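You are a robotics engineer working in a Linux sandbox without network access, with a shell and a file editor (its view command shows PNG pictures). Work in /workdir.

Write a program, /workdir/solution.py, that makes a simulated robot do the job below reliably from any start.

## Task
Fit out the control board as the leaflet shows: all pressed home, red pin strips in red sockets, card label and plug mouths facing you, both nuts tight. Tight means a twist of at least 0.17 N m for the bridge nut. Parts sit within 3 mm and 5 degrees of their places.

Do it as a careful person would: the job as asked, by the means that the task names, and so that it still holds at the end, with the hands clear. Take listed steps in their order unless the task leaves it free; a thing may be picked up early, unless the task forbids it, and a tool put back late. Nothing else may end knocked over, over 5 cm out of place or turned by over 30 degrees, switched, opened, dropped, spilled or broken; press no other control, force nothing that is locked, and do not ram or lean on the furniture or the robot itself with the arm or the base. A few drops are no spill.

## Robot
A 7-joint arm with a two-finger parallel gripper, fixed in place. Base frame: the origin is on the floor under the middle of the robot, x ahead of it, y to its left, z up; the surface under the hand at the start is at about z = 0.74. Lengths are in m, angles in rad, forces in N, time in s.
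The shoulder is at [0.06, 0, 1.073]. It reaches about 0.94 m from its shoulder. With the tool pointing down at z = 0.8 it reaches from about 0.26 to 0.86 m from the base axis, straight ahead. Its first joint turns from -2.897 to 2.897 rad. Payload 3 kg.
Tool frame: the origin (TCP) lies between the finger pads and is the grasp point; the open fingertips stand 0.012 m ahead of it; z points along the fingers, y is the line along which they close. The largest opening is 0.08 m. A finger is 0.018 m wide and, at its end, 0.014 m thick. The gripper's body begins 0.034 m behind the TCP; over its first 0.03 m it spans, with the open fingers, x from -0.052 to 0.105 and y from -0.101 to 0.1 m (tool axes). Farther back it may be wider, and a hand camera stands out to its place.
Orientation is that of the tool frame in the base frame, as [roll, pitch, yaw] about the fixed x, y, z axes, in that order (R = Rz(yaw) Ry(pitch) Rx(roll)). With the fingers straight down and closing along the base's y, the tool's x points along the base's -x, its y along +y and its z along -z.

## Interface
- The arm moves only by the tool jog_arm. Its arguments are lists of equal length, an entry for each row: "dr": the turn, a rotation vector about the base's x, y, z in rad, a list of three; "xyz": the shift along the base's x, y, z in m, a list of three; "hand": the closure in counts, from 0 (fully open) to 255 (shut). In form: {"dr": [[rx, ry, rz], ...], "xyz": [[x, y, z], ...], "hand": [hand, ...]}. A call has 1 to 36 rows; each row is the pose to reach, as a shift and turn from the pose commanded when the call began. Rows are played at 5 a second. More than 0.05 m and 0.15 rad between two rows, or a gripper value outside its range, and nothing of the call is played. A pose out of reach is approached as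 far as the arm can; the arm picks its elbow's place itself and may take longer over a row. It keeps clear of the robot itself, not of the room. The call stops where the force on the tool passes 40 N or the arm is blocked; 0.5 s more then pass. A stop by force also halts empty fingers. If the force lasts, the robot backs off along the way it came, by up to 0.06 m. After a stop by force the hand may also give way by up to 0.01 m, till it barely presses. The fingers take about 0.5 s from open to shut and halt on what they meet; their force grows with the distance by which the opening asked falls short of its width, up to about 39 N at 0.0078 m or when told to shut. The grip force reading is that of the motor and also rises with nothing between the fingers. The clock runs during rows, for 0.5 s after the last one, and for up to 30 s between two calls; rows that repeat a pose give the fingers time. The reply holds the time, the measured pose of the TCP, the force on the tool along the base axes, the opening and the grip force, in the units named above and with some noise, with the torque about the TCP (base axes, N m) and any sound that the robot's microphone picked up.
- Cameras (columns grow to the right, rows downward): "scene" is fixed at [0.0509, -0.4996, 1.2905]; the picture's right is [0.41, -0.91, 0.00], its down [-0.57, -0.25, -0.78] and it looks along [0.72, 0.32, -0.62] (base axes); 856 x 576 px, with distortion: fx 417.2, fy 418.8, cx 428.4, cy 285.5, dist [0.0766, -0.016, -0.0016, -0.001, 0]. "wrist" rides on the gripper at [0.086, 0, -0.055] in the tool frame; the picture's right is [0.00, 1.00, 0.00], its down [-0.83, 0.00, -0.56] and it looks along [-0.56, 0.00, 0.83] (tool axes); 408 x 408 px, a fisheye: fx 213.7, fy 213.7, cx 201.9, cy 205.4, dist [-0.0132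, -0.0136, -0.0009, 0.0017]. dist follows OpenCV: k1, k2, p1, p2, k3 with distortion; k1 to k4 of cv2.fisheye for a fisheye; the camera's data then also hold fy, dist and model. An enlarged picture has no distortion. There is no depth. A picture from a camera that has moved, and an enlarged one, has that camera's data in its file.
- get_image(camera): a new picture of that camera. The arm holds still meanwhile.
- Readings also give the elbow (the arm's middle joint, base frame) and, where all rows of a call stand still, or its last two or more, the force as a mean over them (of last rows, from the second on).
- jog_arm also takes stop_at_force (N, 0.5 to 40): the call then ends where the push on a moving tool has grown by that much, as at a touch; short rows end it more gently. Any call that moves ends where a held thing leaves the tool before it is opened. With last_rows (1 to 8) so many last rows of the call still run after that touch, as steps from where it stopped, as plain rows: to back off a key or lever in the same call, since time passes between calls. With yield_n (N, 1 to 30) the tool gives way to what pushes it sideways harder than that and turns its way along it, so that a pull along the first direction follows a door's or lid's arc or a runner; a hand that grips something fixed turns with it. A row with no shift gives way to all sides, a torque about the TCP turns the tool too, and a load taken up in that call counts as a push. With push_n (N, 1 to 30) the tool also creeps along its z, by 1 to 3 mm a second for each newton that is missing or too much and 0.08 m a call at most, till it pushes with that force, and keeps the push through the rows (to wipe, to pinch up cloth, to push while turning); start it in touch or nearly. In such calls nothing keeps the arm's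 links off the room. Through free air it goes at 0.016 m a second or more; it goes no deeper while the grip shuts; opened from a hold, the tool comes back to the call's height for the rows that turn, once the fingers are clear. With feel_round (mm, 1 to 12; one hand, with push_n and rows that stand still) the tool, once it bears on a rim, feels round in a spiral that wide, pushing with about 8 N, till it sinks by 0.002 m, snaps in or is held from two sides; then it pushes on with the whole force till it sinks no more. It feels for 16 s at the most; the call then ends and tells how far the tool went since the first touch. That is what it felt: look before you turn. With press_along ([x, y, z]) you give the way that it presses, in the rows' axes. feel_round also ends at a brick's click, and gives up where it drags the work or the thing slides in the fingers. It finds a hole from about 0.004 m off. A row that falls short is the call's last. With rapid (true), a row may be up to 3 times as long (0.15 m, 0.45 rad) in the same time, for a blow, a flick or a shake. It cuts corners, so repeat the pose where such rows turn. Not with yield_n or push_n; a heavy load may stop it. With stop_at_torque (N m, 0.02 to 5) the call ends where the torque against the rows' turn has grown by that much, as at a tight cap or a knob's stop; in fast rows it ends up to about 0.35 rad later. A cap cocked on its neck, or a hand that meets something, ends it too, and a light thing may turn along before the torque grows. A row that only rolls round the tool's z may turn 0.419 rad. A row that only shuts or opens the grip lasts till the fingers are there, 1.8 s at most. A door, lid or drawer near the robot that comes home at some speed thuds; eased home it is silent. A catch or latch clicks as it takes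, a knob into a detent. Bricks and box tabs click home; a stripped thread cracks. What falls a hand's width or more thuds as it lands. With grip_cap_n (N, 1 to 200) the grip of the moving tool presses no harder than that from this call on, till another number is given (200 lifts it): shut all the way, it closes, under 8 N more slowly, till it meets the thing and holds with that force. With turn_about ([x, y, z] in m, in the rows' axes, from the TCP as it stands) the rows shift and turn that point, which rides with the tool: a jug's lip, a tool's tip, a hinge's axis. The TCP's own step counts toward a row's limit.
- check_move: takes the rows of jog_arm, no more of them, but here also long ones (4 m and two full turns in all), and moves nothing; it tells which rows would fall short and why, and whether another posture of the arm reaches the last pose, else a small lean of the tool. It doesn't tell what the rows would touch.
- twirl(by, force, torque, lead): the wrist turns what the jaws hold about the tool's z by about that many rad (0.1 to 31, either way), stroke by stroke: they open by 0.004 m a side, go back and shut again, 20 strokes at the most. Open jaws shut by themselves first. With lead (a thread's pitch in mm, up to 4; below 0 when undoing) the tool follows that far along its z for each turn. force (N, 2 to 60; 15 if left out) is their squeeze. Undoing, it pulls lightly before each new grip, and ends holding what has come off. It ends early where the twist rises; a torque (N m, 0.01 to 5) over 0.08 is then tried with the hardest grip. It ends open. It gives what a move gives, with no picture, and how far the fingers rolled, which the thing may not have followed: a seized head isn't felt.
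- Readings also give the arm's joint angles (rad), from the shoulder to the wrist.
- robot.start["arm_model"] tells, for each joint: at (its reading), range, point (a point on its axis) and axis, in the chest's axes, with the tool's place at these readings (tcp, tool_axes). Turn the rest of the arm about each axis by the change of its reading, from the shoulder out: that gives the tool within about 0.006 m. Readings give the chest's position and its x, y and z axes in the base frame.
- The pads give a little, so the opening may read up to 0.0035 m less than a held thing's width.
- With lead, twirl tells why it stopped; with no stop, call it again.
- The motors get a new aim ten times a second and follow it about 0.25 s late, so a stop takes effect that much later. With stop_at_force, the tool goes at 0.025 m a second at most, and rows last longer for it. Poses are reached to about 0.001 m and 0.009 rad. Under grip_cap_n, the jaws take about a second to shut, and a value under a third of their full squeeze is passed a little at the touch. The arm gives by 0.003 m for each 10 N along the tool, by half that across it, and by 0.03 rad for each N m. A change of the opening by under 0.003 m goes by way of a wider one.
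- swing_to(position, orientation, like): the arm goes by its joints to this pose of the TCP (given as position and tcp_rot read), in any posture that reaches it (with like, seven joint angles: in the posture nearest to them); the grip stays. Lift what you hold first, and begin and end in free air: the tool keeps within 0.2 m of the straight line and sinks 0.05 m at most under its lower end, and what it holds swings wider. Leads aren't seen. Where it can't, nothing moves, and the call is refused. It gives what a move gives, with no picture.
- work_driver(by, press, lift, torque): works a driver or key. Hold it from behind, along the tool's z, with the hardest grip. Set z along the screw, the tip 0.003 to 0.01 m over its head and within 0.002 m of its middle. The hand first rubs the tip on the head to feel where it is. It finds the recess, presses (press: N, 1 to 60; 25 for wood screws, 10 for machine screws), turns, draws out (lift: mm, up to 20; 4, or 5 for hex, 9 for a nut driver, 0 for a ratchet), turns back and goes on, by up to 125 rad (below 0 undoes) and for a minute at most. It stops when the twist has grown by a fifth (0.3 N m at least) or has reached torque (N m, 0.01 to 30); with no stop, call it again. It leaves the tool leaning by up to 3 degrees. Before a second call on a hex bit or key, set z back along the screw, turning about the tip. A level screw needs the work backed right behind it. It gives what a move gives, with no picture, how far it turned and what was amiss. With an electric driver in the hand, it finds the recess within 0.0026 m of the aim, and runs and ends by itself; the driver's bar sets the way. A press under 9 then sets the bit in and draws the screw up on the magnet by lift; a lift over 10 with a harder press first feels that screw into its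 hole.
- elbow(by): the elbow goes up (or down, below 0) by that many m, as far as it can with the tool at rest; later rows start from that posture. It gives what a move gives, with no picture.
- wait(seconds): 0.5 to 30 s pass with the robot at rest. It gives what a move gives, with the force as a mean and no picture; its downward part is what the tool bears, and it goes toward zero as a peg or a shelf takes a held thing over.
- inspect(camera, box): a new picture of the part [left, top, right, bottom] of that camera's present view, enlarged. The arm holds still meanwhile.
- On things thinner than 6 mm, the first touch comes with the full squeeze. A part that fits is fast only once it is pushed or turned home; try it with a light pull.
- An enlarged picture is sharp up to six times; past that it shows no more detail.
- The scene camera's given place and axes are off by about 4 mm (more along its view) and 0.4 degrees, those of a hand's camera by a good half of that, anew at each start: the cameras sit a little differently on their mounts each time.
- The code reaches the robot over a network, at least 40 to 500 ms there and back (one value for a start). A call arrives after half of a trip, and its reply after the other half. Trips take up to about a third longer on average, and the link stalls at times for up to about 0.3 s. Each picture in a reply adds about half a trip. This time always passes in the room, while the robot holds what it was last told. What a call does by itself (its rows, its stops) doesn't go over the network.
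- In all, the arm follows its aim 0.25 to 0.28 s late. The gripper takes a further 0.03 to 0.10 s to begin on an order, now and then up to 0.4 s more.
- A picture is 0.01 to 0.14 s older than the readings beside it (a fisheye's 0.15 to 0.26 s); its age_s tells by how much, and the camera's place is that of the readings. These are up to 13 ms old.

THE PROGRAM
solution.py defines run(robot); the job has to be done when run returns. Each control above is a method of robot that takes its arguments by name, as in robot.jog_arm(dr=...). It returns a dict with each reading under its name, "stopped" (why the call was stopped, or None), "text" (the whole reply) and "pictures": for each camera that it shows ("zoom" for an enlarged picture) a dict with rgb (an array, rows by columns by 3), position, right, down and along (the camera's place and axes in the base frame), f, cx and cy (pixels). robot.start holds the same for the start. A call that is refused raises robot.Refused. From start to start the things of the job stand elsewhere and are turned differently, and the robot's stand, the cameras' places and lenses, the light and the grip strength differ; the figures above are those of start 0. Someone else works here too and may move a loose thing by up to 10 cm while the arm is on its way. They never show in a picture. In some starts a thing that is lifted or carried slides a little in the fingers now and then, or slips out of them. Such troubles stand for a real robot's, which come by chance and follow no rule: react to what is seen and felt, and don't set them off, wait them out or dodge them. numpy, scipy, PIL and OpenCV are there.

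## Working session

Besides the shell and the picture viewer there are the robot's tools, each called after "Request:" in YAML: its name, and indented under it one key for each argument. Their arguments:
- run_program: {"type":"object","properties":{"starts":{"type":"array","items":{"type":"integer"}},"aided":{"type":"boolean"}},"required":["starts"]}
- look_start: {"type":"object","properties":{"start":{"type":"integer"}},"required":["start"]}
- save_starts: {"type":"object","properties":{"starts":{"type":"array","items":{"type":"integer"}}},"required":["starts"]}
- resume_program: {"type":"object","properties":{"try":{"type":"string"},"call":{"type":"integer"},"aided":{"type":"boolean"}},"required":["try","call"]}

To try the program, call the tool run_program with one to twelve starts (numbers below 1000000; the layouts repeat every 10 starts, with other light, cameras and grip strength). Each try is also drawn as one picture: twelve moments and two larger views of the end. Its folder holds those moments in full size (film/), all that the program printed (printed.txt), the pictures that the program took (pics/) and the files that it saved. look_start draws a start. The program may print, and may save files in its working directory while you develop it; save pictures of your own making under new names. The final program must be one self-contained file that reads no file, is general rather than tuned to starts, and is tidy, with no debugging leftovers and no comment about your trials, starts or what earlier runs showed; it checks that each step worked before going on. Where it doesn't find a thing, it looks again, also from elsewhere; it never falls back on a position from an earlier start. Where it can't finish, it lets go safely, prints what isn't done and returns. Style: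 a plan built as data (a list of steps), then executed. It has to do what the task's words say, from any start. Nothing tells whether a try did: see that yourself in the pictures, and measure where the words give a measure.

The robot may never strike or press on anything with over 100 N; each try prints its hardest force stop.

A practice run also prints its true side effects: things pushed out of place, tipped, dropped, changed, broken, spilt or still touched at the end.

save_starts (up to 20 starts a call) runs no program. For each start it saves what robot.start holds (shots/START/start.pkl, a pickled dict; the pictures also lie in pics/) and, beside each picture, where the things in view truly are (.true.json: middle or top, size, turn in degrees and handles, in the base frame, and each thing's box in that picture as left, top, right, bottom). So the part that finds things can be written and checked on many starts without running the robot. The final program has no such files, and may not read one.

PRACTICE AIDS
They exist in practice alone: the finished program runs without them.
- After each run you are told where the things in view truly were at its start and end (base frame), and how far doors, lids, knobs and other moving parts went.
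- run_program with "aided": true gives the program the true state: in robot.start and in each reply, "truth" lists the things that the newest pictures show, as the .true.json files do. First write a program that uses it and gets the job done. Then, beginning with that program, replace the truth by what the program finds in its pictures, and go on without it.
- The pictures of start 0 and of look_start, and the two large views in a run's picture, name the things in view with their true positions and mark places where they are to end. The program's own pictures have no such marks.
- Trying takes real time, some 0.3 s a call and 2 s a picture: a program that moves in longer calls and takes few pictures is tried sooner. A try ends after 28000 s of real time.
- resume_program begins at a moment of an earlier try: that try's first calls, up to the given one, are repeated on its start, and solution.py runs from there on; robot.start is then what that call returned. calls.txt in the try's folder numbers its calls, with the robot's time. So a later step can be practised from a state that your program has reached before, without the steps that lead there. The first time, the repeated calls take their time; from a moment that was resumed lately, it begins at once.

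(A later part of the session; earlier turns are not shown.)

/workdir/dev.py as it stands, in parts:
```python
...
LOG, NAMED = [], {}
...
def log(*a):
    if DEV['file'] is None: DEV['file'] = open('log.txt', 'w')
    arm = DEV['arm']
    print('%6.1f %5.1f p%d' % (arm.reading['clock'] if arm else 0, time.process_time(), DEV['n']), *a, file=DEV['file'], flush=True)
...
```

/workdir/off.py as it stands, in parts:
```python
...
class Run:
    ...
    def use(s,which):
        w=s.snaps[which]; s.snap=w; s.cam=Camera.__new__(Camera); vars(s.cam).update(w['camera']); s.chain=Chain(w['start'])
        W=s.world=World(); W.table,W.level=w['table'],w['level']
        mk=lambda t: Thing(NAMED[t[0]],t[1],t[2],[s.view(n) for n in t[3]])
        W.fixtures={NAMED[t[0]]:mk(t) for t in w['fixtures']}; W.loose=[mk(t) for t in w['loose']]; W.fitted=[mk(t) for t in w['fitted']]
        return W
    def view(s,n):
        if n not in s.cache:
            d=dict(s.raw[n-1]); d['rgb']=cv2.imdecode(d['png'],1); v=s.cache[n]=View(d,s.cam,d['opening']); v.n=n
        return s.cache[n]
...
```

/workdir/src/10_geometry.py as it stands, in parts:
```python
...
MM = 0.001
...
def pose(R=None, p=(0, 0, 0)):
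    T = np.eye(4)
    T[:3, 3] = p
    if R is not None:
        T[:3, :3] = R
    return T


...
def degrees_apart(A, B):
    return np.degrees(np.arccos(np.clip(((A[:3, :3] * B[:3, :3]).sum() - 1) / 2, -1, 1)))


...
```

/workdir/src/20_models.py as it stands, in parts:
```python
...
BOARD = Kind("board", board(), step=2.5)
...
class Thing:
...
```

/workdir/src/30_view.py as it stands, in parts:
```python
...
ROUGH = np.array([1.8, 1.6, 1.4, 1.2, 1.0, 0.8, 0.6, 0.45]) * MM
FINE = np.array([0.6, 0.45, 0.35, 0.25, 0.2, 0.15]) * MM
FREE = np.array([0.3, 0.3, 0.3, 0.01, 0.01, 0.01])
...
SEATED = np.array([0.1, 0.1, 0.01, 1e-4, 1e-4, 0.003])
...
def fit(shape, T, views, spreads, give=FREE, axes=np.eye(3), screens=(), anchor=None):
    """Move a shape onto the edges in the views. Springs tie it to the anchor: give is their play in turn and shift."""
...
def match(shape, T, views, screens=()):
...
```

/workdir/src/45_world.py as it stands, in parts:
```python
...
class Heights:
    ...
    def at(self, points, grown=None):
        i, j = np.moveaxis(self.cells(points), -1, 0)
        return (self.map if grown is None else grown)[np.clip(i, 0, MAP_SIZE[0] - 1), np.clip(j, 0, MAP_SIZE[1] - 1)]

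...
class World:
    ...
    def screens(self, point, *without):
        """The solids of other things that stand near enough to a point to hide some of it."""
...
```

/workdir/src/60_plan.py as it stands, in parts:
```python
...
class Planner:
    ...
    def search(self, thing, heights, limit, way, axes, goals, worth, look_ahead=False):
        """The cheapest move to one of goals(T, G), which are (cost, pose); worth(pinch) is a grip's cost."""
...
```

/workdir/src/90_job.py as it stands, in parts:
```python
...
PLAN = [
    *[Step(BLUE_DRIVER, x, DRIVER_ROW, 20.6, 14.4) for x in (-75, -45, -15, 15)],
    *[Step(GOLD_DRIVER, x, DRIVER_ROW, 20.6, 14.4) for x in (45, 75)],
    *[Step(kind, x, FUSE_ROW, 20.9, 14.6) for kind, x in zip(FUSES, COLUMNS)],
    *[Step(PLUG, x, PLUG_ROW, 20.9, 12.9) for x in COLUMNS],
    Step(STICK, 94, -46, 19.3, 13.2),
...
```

View /tmp/a.png

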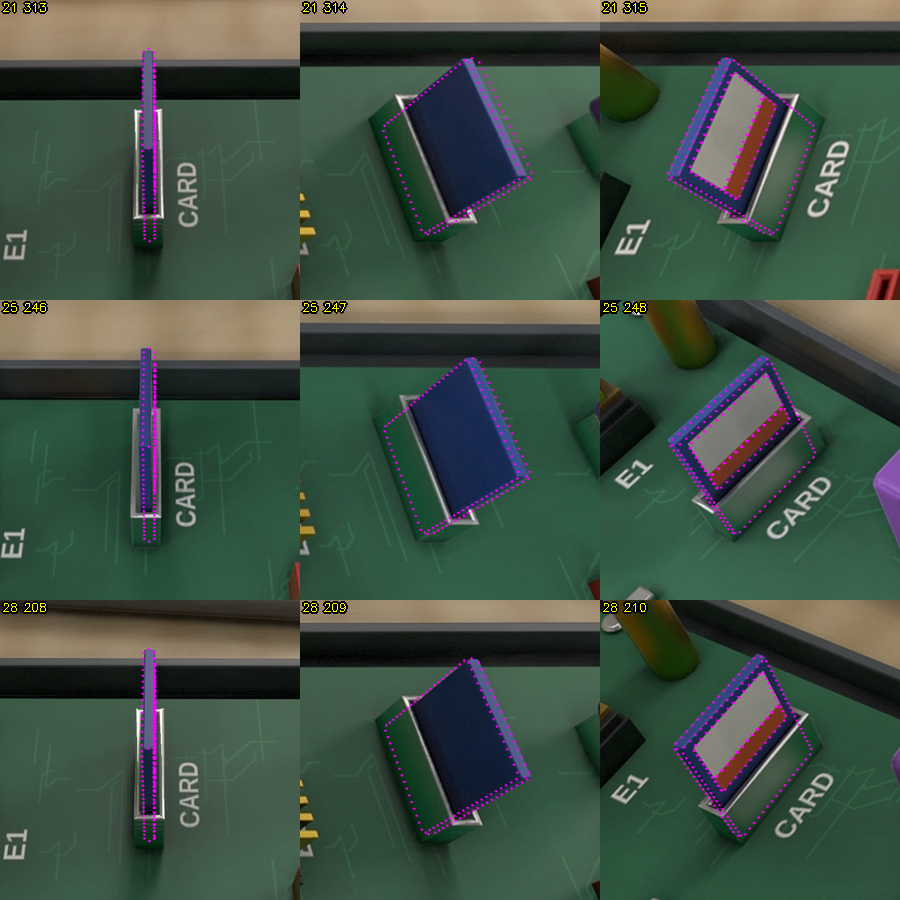

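```bash
cd /workdir; grep -n "^SEATED\|^FREE\|^UPRIGHT\|^ON_TABLE\|^ROUGH\|^FINE" -A0 src/30_view.py; cat > /tmp/sr.py <<'E'
exec(open('/workdir/off.py').read())
import re,glob
for d in sorted(glob.glob('/workdir/runs/031_start2[158]'))+sorted(glob.glob('/workdir/runs/029_*')):
    lines=open(d+'/log.txt').read().split('\n'); r=Run(d); step=None
    for l in lines:
        if '=== STEP' in l: step=int(l.split('STEP')[1].split()[0])
        if 'FITTED' in l and ' False ' in l:
            n=int(re.search(r' p(\d+)',l)[1]); k=max(i for i,s in enumerate(r.snaps) if s['clock']<float(l.split()[0])); W=r.use(k)
            name=re.search('FITTED (.*?) False',l)[1]; kind=NAMED[name]; at=np.array(re.search(r'\[(.*?)\|',l)[1].split(),float)
            st=min((s for s in PLAN if s.kind is kind),key=lambda s:np.hypot(s.x-at[0],s.y-at[1])); T0=W.fixtures[BOARD].T@pose(p=np.array([st.x,st.y,st.home])*MM)
            th=Thing(kind,T0); W.loose=[t for t in W.loose if t.kind is not kind]; sc=W.screens(th.middle); vs=[r.view(m) for m in (n-2,n-1,n)]; out=[]
            for give in (np.array([1e-3]*3+[1e-4]*3),np.array([4e-4]*3+[3e-4]*3),SEATED,FREE):
                T=fit(kind.shape,T0,vs,np.r_[ROUGH[3:],FINE],give,screens=sc); m=match(kind.shape,T,vs,sc); out.append('%.0f/%.2f/%.1f'%(m.score,m.edges,degrees_apart(T,T0)))
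            print(d[-7:],l[:6],name,out,l.split('TRUE')[1][:70] if 'TRUE' in l else '')
E
python /tmp/sr.py
```

```text
152:ROUGH = np.array([1.8, 1.6, 1.4, 1.2, 1.0, 0.8, 0.6, 0.45]) * MM
153:FINE = np.array([0.6, 0.45, 0.35, 0.25, 0.2, 0.15]) * MM
154:FREE = np.array([0.3, 0.3, 0.3, 0.01, 0.01, 0.01])
155:UPRIGHT = np.array([1e-6, 1e-6, 0.3, 0.01, 0.01, 0.01])
156:ON_TABLE = np.array([1e-6, 1e-6, 0.3, 0.02, 0.02, 1e-7])
157:SEATED = np.array([0.1, 0.1, 0.01, 1e-4, 1e-4, 0.003])
start21 2886.6 memory card ['397/0.96/0.0', '400/0.97/0.0', '326/0.86/3.8', '321/0.85/4.8']  gold stepper d d[-13.1  41.8  -2.7] dyaw -0 tilt 1/0 z[14. 36.]
start21 2914.9 memory card ['401/0.98/0.0', '401/0.98/0.0', '336/0.86/2.9', '314/0.84/4.0']  gold stepper d d[-13.1  41.8  -2.7] dyaw -0 tilt 1/0 z[14. 36.]
start21 2944.4 memory card ['384/0.96/0.0', '386/0.97/0.0', '334/0.87/3.7', '318/0.85/4.8']  gold stepper d d[-13.1  41.8  -2.7] dyaw -0 tilt 1/0 z[14. 36.]
start25 1751.8 plug ['381/0.91/0.1', '380/0.91/0.0', '380/0.91/4.1', '380/0.91/3.5']  terminal plug d[-0.1  0.1 -0.5] dyaw 0 tilt 0/0 z[13. 36.]
start25 1782.0 plug ['384/0.91/0.1', '384/0.91/0.0', '391/0.90/3.8', '387/0.91/3.6']  terminal plug d[-0.1  0.1 -0.5] dyaw 0 tilt 0/0 z[13. 36.]
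start25 1812.2 plug ['383/0.92/0.1', '383/0.91/0.0', '393/0.91/4.2', '386/0.91/4.0']  terminal plug d[-0.1  0.1 -0.5] dyaw 0 tilt 1/0 z[13. 36.]
start25 1875.0 plug ['380/0.91/0.1', '381/0.91/0.0', '391/0.92/3.5', '395/0.93/3.0']  terminal plug d[-0.1  0.3 -0.5] dyaw 0 tilt 1/0 z[13. 36.]
start25 1904.8 plug ['383/0.91/0.1', '385/0.91/0.0', '401/0.93/3.3', '403/0.93/3.1']  terminal plug d[-0.1  0.3 -0.5] dyaw 0 tilt 1/0 z[13. 36.]
start25 1934.7 plug ['371/0.89/0.1', '372/0.89/0.0', '385/0.90/3.7', '388/0.91/3.4']  terminal plug d[-0.1  0.3 -0.5] dyaw 0 tilt 0/0 z[13. 36.]
start25 2070.6 plug ['373/0.89/0.1', '374/0.89/0.0', '389/0.91/3.9', '389/0.91/3.5']  terminal plug d[-0.1  0.6 -0.5] dyaw 0 tilt 0/0 z[13. 36.]
start25 2101.0 plug ['373/0.89/0.1', '373/0.88/0.0', '381/0.89/4.0', '383/0.89/3.6']  terminal plug d[-0.1  0.6 -0.5] dyaw 0 tilt 1/0 z[13. 36.]
start25 2281.4 memory card ['427/0.98/0.1', '427/0.97/0.0', '303/0.86/5.3', '285/0.83/6.4']  gold stepper d d[-13.1  42.1  -2.7] dyaw 0 tilt 0/0 z[14. 36.]
start25 2309.1 memory card ['406/0.97/0.1', '404/0.97/0.0', '305/0.86/4.6', '288/0.83/5.8']  gold stepper d d[-13.1  42.1  -2.7] dyaw 0 tilt 0/0 z[14. 36.]
start25 2336.9 memory card ['414/0.96/0.1', '405/0.97/0.0', '298/0.84/5.5', '285/0.83/6.6']  gold stepper d d[-13.1  42.1  -2.7] dyaw 0 tilt 0/0 z[14. 36.]
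start28 1694.5 memory card ['403/0.98/0.0', '403/0.97/0.0', '374/0.92/2.2', '337/0.87/4.0']  gold stepper d d[-13.1  42.1  -2.6] dyaw -0 tilt 0/0 z[14. 36.]
start28 1718.9 memory card ['397/0.97/0.1', '396/0.97/0.0', '365/0.91/3.0', '345/0.88/4.0']  gold stepper d d[-13.1  42.1  -2.6] dyaw -0 tilt 0/0 z[14. 36.]
start28 1742.5 memory card ['398/0.97/0.0', '397/0.97/0.0', '314/0.86/2.9', '313/0.84/4.3']  gold stepper d d[-13.1  42.1  -2.6] dyaw -0 tilt 0/0 z[14. 36.]
_start1  446.7 plug ['434/0.92/0.1', '436/0.92/0.0', '422/0.94/4.9', '421/0.94/4.5']  terminal plug d[-0.7  0.1  0.4] dyaw -0 tilt 4/0 z[13. 37.]
_start1  536.0 memory card ['379/0.97/0.0', '379/0.97/0.0', '369/0.94/2.4', '351/0.92/3.2']  blue stepper d d[-103.4   42.5   -2.8] dyaw -0 tilt 0/0 z[14. 36.]
start15 1038.7 nut ['318/0.96/0.1', '320/0.96/0.0', '315/0.95/1.8', '319/0.96/5.6']  radio module d[-50.5 -81.  -30.3] dyaw 0 tilt 0/0 z[14. 31.]
start18  239.8 memory stick ['-251/0.28/0.1', '-265/0.23/0.0', '-238/0.28/5.4', '-234/0.28/3.9']  blue fuse d[116.3  99.9 -27. ] dyaw -33 tilt 87/0 z[3. 9.]
start18  262.2 memory stick ['-240/0.28/0.0', '-245/0.27/0.0', '-219/0.32/5.0', '-217/0.33/5.2']  blue fuse d[116.3  99.9 -27. ] dyaw -33 tilt 87/0 z[3. 9.]
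start18  363.2 relay ['252/0.41/0.1', '507/0.87/0.0', '534/0.94/5.2', '530/0.93/3.9']  plug-in relay d[ 0.4 -2.   5.2] dyaw 180 tilt 4/0 z[18. 49.]
start18  385.3 relay ['514/0.91/0.1', '553/0.95/0.0', '554/0.96/1.7', '557/0.96/0.6']  plug-in relay d[ 0.5 -1.   3.2] dyaw 180 tilt 0/0 z[17. 47.]
start19  317.9 plug ['416/0.92/0.1', '420/0.92/0.0', '447/0.97/4.1', '448/0.97/4.2']  terminal plug d[-0.1  0.3  0.3] dyaw 0 tilt 5/0 z[13. 37.]
start19  341.2 plug ['426/0.93/0.1', '428/0.93/0.0', '459/0.97/3.5', '458/0.97/3.4']  terminal plug d[-0.1  0.3  0.3] dyaw 0 tilt 4/0 z[13. 37.]
_start2   71.2 blue driver ['622/0.90/0.2', '619/0.90/0.0', '620/0.92/3.5', '621/0.92/3.3']  blue stepper d d[-0.2  0.9 -0.2] dyaw -0 tilt 3/0 z[14. 37.]
_start2  142.7 blue driver ['135/0.53/0.0', '133/0.52/0.0', '79/0.46/6.4', '76/0.46/7.8']  blue stepper d d[ 0.6  4.5 -2.2] dyaw 1 tilt 0/0 z[12. 34.]
_start2  168.6 blue driver ['54/0.46/0.0', '78/0.47/0.0', '17/0.41/5.8', '0/0.40/7.3']  blue stepper d d[ 0.6  4.5 -2.2] dyaw 1 tilt 0/0 z[12. 34.]
_start2  232.3 plug ['437/0.91/0.1', '437/0.91/0.0', '452/0.95/4.2', '451/0.95/3.9']  terminal plug d[-0.2  0.7  0.6] dyaw -0 tilt 3/0 z[13. 37.]
```

```bash
cd /workdir; ls; wc -l src/*.py *.py
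```

```text
ba.py
ba7.py
cal0.npy
cal0f.npy
dev.py
dims.py
err0.npy
err0b.npy
exp1.py
exp2.py
exp2b.py
exp2c.py
fitparts.py
hooks.py
kin.py
lib0.py
meas.py
mk.sh
mock.py
mon.sh
mont.py
off.py
old
pics
runs
shots
solution.py
src
start0
t_a.py
t_arm.py
t_b.py
t_jam.py
t_survey.py
t_touch.py
truth.pkl
   272 src/10_geometry.py
   181 src/20_models.py
   422 src/30_view.py
   177 src/40_survey.py
   166 src/45_world.py
   255 src/50_arm.py
   264 src/55_look.py
   340 src/60_plan.py
   242 src/70_hands.py
   156 src/90_job.py
    51 ba.py
    51 ba7.py
   102 dev.py
   109 dims.py
    34 exp1.py
    83 exp2.py
    11 exp2b.py
    29 exp2c.py
    56 fitparts.py
    54 hooks.py
    35 kin.py
    97 lib0.py
    24 meas.py
    63 mock.py
    15 mont.py
    44 off.py
  2632 solution.py
     1 t_a.py
    24 t_arm.py
    35 t_b.py
    47 t_jam.py
     5 t_survey.py
    15 t_touch.py
  6092 total
```

```bash
cd /workdir; cat src/70_hands.py src/90_job.py
```

```text
# ---------------------------------------------------------------- handling things

APPROACH, HOVER = 30 * MM, 12 * MM
LIGHT, FIRM = 4, 18     # N
NUT_TORQUE = 0.25       # N m
FEELERS = np.array([(0, 0, 0), (0, 1, 0), (0, -1, 0), (1, 0, 0), (-1, 0, 0), (0, 2, 0), (0, -2, 0), (2, 0, 0), (-2, 0, 0)]) * 0.9 * MM
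IN_HAND = np.array([1e-6, 1e-6, 1e-6, 2e-7, 1e-7, 0.005])
SPIRALS = [0, 2, 3, 4]


class Handler:
    """Takes things, sets them down and presses them in, checking each part of that."""

    def __init__(self, arm):
        self.arm, self.world = arm, arm.world
        self.taken = None   # the move that brought the load into the hand

    def tool_for(self, T):
        """The tool's pose that gives the load a pose."""
        return T @ inverse(self.arm.load.T)

    def carried(self):
        return Thing(self.arm.load.kind, self.arm.T @ self.arm.load.T)

    def come_over(self, move):
        """Stand above a thing and see that it is still there; gives the small correction to its place."""
        arm, thing, shape = self.arm, move.thing, move.thing.kind.shape
        arm.asked = move.opening
        arm.travel(shifted(move.start @ move.pinch.G, APPROACH * UP))
        screens = self.world.screens(thing.middle, thing)
        view = arm.close_view(thing.middle, min(shape.radius + 10 * MM, 0.06))
        T = fit(shape, thing.T, thing.views + [view], FINE, UPRIGHT, screens=screens)
        seen = match(shape, T, [view], screens)
        self.world.loose.remove(thing)
        if seen.length > 40 and seen.edges < 0.45 or norm(apply(T, shape.middle) - thing.middle) > 1.5 * MM:
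            raise Trouble(f"the {thing.kind.name} isn't where it was")
        return apply(T, shape.middle) - thing.middle

    def descend(self, goal, slack):
        """Go straight down to a pose, feeling for anything in the way higher than slack above it."""
        arm = self.arm
        stopped = arm.jog(arm.plumb(goal), stop_at_force=LIGHT)
        if stopped and arm.T[2, 3] - goal[2, 3] > slack:
            raise Trouble(f"something is in the hand's way: {stopped}")

    def weight(self, rows=4):
        self.arm.rest(rows)
        return -self.arm.force[2]

    def check_grip(self):
        width = self.taken.pinch.width
        if not max(0.6 * width - 1.5 * MM, 0.7 * MM) < self.arm.opening < width + 2 * MM:
            raise Trouble(f"the grip on the {self.taken.thing.kind.name} failed")

    def take(self, move):
        arm, kind, G = self.arm, move.thing.kind, move.pinch.G
        start, self.taken = shifted(move.start, self.come_over(move)), move
        empty = self.weight()
        self.descend(start @ G, 2.5 * MM)
        arm.open_to(0)
        try:
            self.check_grip()
        except Trouble:
            arm.open_to(move.opening)
            raise
        off = inverse(arm.T) @ start @ G
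        arm.load = Thing(kind, pose(turn("y", np.degrees(rotvec(off[:3, :3])[1])), off[:3, 3] * [1, 0, 1]) @ inverse(G))
        arm.play(arm.plumb(shifted(arm.aim, HOVER * UP)) + [shifted(arm.aim, HOVER * UP)] * 2)
        if kind is not BRIDGE and -arm.force[2] > empty + 1 and self.weight(8) > empty + 1:
            self.work_loose(empty)
            raise Trouble("it was stuck")
        arm.rise(APPROACH - HOVER)
        self.check_grip()

    def work_loose(self, empty):
        arm = self.arm
        arm.jog(arm.plumb(shifted(arm.aim, -HOVER * UP)), stop_at_force=LIGHT)
        self.release()

    def drag(self, move):
        arm = self.arm
        tool = shifted(move.start, self.come_over(move)) @ move.pinch.G
        self.descend(shifted(tool, MM * UP), 2.5 * MM)
        arm.push(LIGHT, 8)
        arm.play(straight(arm.aim, shifted(arm.aim, (move.goal - move.start)[:3, 3]), 2.5 * MM), push_n=LIGHT)
        arm.push(1, 6)
        arm.rise(APPROACH)

    def release(self):
        self.arm.open_to(self.taken.pinch.width + 2 * RELEASE)
        self.arm.load = None
        self.arm.rise(APPROACH)

    def set_down(self, goal):
        arm = self.arm
        arm.travel(shifted(self.tool_for(goal), APPROACH * UP))
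        self.check_grip()
        self.descend(shifted(self.tool_for(goal), 1.5 * MM * UP), 12 * MM)
        arm.push(2, 8)
        self.release()

    def check_load(self, view):
        """Follow a thing that has slid in the fingers."""
        arm, load = self.arm, self.carried()
        shape, closing = load.kind.shape, arm.T[:3, 1]
        axes = np.c_[np.cross(closing, UP), closing, UP]
        T = fit(shape, load.T, [view], np.r_[ROUGH, FINE], IN_HAND, axes)
        if match(shape, T, [view]).edges < 0.45:
            raise Trouble(f"the {load.kind.name} doesn't sit right in the fingers")
        if abs(T[2, 3] - load.T[2, 3]) > 1.5 * MM:
            arm.load.T = inverse(arm.T) @ T

    def check_fixture(self, fixture, view):
        """See that a board or tray has stayed in place; gives the little that it is off."""
        load, shape = self.carried(), fixture.kind.shape
        screens = self.world.screens(load.middle, fixture) + [(load.T, *load.kind.shape.core)]
        T = fit(shape, fixture.T, [view], np.r_[ROUGH[3:], FINE], ON_TABLE * [1, 1, 1e-5, 1, 1, 1], screens=screens)
        if match(shape, T, [view], screens).edges < 0.55 or norm((T - fixture.T)[:3, 3]) > 1.5 * MM:
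            fixture.exact = False
            raise Trouble(f"the {fixture.kind.name} isn't where it was")
        return (T - fixture.T)[:3, 3]

    def hover(self, mouth, fixture=None):
        """Bring the load over an opening and look at both; gives the load's pose at the mouth."""
        arm = self.arm
        arm.travel(self.tool_for(shifted(mouth, HOVER * UP)))
        self.check_grip()
        view = arm.close_view(self.carried().middle - 0.5 * HOVER * UP, min(arm.load.kind.shape.radius + 16 * MM, 0.06))
        self.check_load(view)
        return shifted(mouth, self.check_fixture(fixture, view)) if fixture else mouth

    def slip_in(self, seat, depth, enough, fixture=None):
        """Feel the load into a roomy opening whose mouth is depth above its seat, till it has sunk far enough."""
        arm, mouth = self.arm, self.hover(shifted(seat, depth * UP), fixture)
        for feeler in FEELERS:
            self.descend(self.tool_for(shifted(mouth, mouth[:3, :3] @ feeler * [1, 1, 0] + 1.5 * MM * UP)), 6 * MM)
            arm.push(LIGHT, 8 + int(enough / MM))
            if mouth[2, 3] - self.carried().T[2, 3] > enough:
                arm.push(2, 6, yield_n=1)
                return
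            arm.push(1, 4)
            arm.rise(3 * MM)
        raise Trouble(f"the {arm.load.kind.name} doesn't go in")

    def is_fast(self):
        """Whether the load withstands a light pull; if not, it has come up a little."""
        arm = self.arm
        return bool(arm.jog(arm.plumb(shifted(arm.aim, 9 * MM * UP), 1.5 * MM), stop_at_force=2.5))

    def press_home(self, seat, depth):
        """Press the load into its socket, and let go once it has snapped in or sticks in the right place."""
        arm = self.arm
        for spiral in SPIRALS:
            mouth = self.hover(shifted(seat, depth * UP), self.world.fixtures[BOARD])
            arm.sounds = ""
            self.descend(self.tool_for(shifted(mouth, 1.5 * MM * UP)), 6 * MM)
            if spiral:
                arm.jog([arm.aim] * 10, push_n=FIRM, press_along=[0, 0, -1], feel_round=spiral)
            else:
                arm.push(6, 6, yield_n=1)
                arm.push(FIRM, 14, yield_n=1)
            arm.push(2, 8, yield_n=1)
            if "snap" in arm.sounds or norm((self.carried().T - mouth)[:2, 3]) < 1.8 * MM and self.is_fast():
                return self.release()
            arm.rise(HOVER)
        raise Trouble(f"the {arm.load.kind.name} doesn't go in")

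    def come_down_on(self, point, yaw, opening):
        """Bring the empty hand straight above a point, with a yaw or its reverse; gives its pose at the point."""
        arm, heights = self.arm, self.world.heights()
        tools = sorted((pose(downward(yaw + flip), point) for flip in (0, 180)), key=lambda T: degrees_apart(T, arm.T))
        above = shifted(tools[0], APPROACH * UP)
        arm.asked = opening
        if norm((above - arm.T)[:2, 3]) < 0.03 and degrees_apart(above, arm.T) < 26:
            arm.play(straight(arm.aim, above, 8 * MM))
            return tools[0]
        tool = next((T for T in tools if heights.gap(apply(T, BODY_POINTS), heights.wide) > 0 and arm.chain.reaches(T, heights)), tools[0])
        arm.travel(shifted(tool, APPROACH * UP))
        return tool

    def press_top(self, thing):
        """Press on a thing in its socket with the shut fingertips, so that it sits square; says whether it is home."""
        arm = self.arm
        top = apply(thing.T, [0, 0, thing.kind.shape.corners[:, 2].max()]) + FINGERTIP * UP
        tool = self.come_down_on(top, heading(thing.T[:3, 0]), 0)
        arm.play(arm.plumb(shifted(tool, 10 * MM * UP), 5 * MM)[:-2])
        if arm.jog(arm.plumb(shifted(tool, -4 * MM * UP), 1.3 * MM), stop_at_force=LIGHT):
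            arm.push(6, 4, yield_n=1)
            arm.push(FIRM, 10, yield_n=1)
            arm.push(2, 6, yield_n=1)
        excess = arm.T[2, 3] - top[2]
        arm.rise(APPROACH)
        return abs(excess) < 1.8 * MM

    def tighten(self, nut):
        """Run a nut that sits on its stud down to its seat, till the twist rises."""
        arm, grip = self.arm, apply(nut.T, [0, 0, 16.5 * MM])
        if not arm.load:
            self.descend(self.come_down_on(grip, heading(grip), 36 * MM), 2.5 * MM)
        for _ in range(7):
            stopped = arm.heed(arm.robot.twirl(by=25, force=15, torque=NUT_TORQUE, lead=1))
            arm.asked, arm.load = arm.opening, None
            if "torque asked" in str(stopped):
                return arm.rise(APPROACH)
            if arm.opening < 25 * MM or norm((arm.T[:3, 3] - grip)[:2]) > 8 * MM:
                break
            self.descend(pose(downward(yaw_of(arm.T)), (*arm.T[:2, 3], grip[2])), 2.5 * MM)
        raise Trouble("it doesn't come tight")

    def put_back(self):
        """Stand the load in the holder that it came from."""
        self.slip_in(self.taken.start, 6 * MM, 3 * MM)
        self.release()

    def set_aside(self):
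        move = self.taken
        place = spare_place(self.world, self.arm.chain, move.thing, move.start, inverse(self.arm.load.T), move.opening)
        self.set_down(move.start if place is None else place)

    def lower(self):
        """Let go of the load where it first touches something below."""
        arm = self.arm
        arm.jog(arm.plumb(shifted(arm.aim, (self.world.level - arm.T[2, 3]) * UP)), stop_at_force=LIGHT)
        self.release()

    def clear_hand(self):
        """Leave the load in the safest place that can be had, and lift the hand clear."""
        arm = self.arm
        arm.jog([arm.aim] * 3)
        if arm.load and arm.opening > 0.5 * MM and not self.is_fast():
            held = arm.load.kind.holders and self.taken.thing.tilt < 45
            for way in [self.put_back] * bool(held) + [self.set_aside, self.lower]:
                with suppress(Trouble):
                    if arm.load and arm.opening > 0.5 * MM:
                        arm.rise(HOVER)
                        way()
        if arm.load:
            arm.asked, arm.load = min(self.taken.pinch.width + 2 * RELEASE, WIDEST), None
            arm.jog([arm.aim] * 3)
        arm.jog(arm.plumb(shifted(arm.aim, APPROACH * UP), 4 * MM))


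# ---------------------------------------------------------------- the job

@dataclass(eq=False)
class Step:
    """A kind of part and its place on the board, in mm: the height of the socket's mouth, and of the part's tips once home."""
    kind: Kind
    x: float
    y: float
    mouth: float
    home: float


PLAN = [
    *[Step(BLUE_DRIVER, x, DRIVER_ROW, 20.6, 14.4) for x in (-75, -45, -15, 15)],
    *[Step(GOLD_DRIVER, x, DRIVER_ROW, 20.6, 14.4) for x in (45, 75)],
    *[Step(kind, x, FUSE_ROW, 20.9, 14.6) for kind, x in zip(FUSES, COLUMNS)],
    *[Step(PLUG, x, PLUG_ROW, 20.9, 12.9) for x in COLUMNS],
    Step(STICK, 94, -46, 19.3, 13.2),
    Step(CARD, 88, -2, 23.9, 11.8),
    Step(RADIO, 55, -42, 20.5, 14.3),
    Step(RELAY, 16, -44, 21, 13.3),
    Step(BRIDGE, 0, DRIVER_ROW, STUD, SHOULDER),
    *[Step(NUT, POST * side, DRIVER_ROW, STUD, 46.8) for side in SIDES],
]
MOVES_PER_STEP = 16


def sits_at(thing, seat):
    """Whether a loose thing stands in or on its socket, the right way round."""
    square = degrees_apart(thing.T, seat) < 12 if thing.kind.handed else alike(thing.kind, thing.T, seat, 12)
    return square and norm((thing.T - seat)[:2, 3]) < 2 * MM and thing.T[2, 3] - seat[2, 3] < 7 * MM


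class Job:
    def __init__(self, robot):
        self.world = World()
        self.arm = Arm(robot, self.world)
        self.lookout, self.handler = Lookout(self.arm), Handler(self.arm)
        self.planner = Planner(self.world, self.arm.chain)
        self.stale = True       # whether the table needs looking over
        self.hints = []         # points where the part of the present step may have been left
        self.begun = False      # whether it has been brought to its socket and not yet been made fast

    def seat(self, step):
        return self.world.fixtures[BOARD].T @ pose(p=np.array([step.x, step.y, step.home]) * MM)

    def carry_out(self, step):
        """Work at a step till it is done; says whether it is."""
        self.hints, self.begun = [], False
        for _ in range(MOVES_PER_STEP):
            try:
                if self.advance(step):
                    return True
            except Trouble as trouble:
                print(f"{step.kind.name}: {trouble}")
                self.stale = True
                self.handler.clear_hand()
        return False

    def candidates(self, step):
        """The loose things that will do for a step, with their poses and the board's made sure of."""
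        world = self.world
        if self.stale or not any(thing.kind is step.kind for thing in world.loose):
            self.lookout.survey(self.hints)
            self.stale = False
        things = [thing for thing in world.loose if thing.kind is step.kind]
        if not things:
            raise Trouble("not in sight")
        for thing in [world.fixtures[BOARD], *things]:
            if not thing.exact:
                self.lookout.examine(thing)
        return things

    def advance(self, step):
        """Make one move toward a step's end; says whether that is reached."""
        things, seat = self.candidates(step), self.seat(step)
        seated = [thing for thing in things if sits_at(thing, seat)]
        if seated and (self.begun or step.kind is NUT):
            self.begun = False
            self.world.loose.remove(seated[0])
            self.finish(Thing(step.kind, min(seat, reversed_pose(seat), key=lambda T: degrees_apart(T, seated[0].T)), True))
            return True
        move = self.planner.next_move(things, seat)
        if move is None:
            raise Trouble("no way to take hold of it")
        if move.way != "socket":
            self.rearrange(move)
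            return False
        self.handler.take(move)
        self.hints, self.begun = [apply(seat, step.kind.shape.middle)], True
        self.insert(move.goal, (step.mouth - step.home) * MM)
        self.finish(Thing(step.kind, move.goal, True))
        return True

    def rearrange(self, move):
        """Bring a thing to where it can be taken better, and see how it has come to lie."""
        handler, kind = self.handler, move.thing.kind
        if move.way == "drag":
            handler.drag(move)
        elif move.way == "holder":
            depth = self.world.holders(kind)[0][1]
            handler.take(move)
            handler.slip_in(move.goal, depth, depth / 2)
            handler.release()
        else:
            handler.take(move)
            handler.set_down(move.goal)
        if kind is BRIDGE:
            self.world.loose.append(Thing(kind, pose(settled(kind, move.goal), move.goal[:3, 3])))
        else:
            self.lookout.take_stock([Place(apply(move.goal, kind.shape.middle))])

    def insert(self, seat, depth):
        handler, board = self.handler, self.world.fixtures[BOARD]
        if self.arm.load.kind is NUT:
            handler.slip_in(seat, depth, 3 * MM, board)
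        elif self.arm.load.kind is BRIDGE:
            handler.slip_in(seat, depth, depth - 3 * MM, board)
            handler.release()
        else:
            handler.press_home(seat, depth)

    def finish(self, thing):
        """Make fast a thing that sits in its place, and see that it is so."""
        self.world.fitted.append(thing)
        try:
            if not self.made_fast(thing):
                raise Trouble("it doesn't sit right")
        except Trouble:
            self.world.fitted.remove(thing)
            raise

    def made_fast(self, thing):
        handler, lookout = self.handler, self.lookout
        if thing.kind is NUT:
            self.world.fixtures[BOARD].exact = False
            handler.tighten(thing)
            lookout.examine(self.world.fixtures[BOARD])
        if thing.kind in (NUT, BRIDGE):
            return lookout.sits_right(thing)
        for _ in range(3):
            home = handler.press_top(thing)
            if home and lookout.sits_right(thing):
                return True
        return home and "snap" in self.arm.sounds


def run(robot):
    job = Job(robot)
    for number, step in enumerate(PLAN):
        if not job.carry_out(step):
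            print("Not done:", ", ".join(step.kind.name for step in PLAN[number:]))
            return
    print("The board is fitted out.")
```

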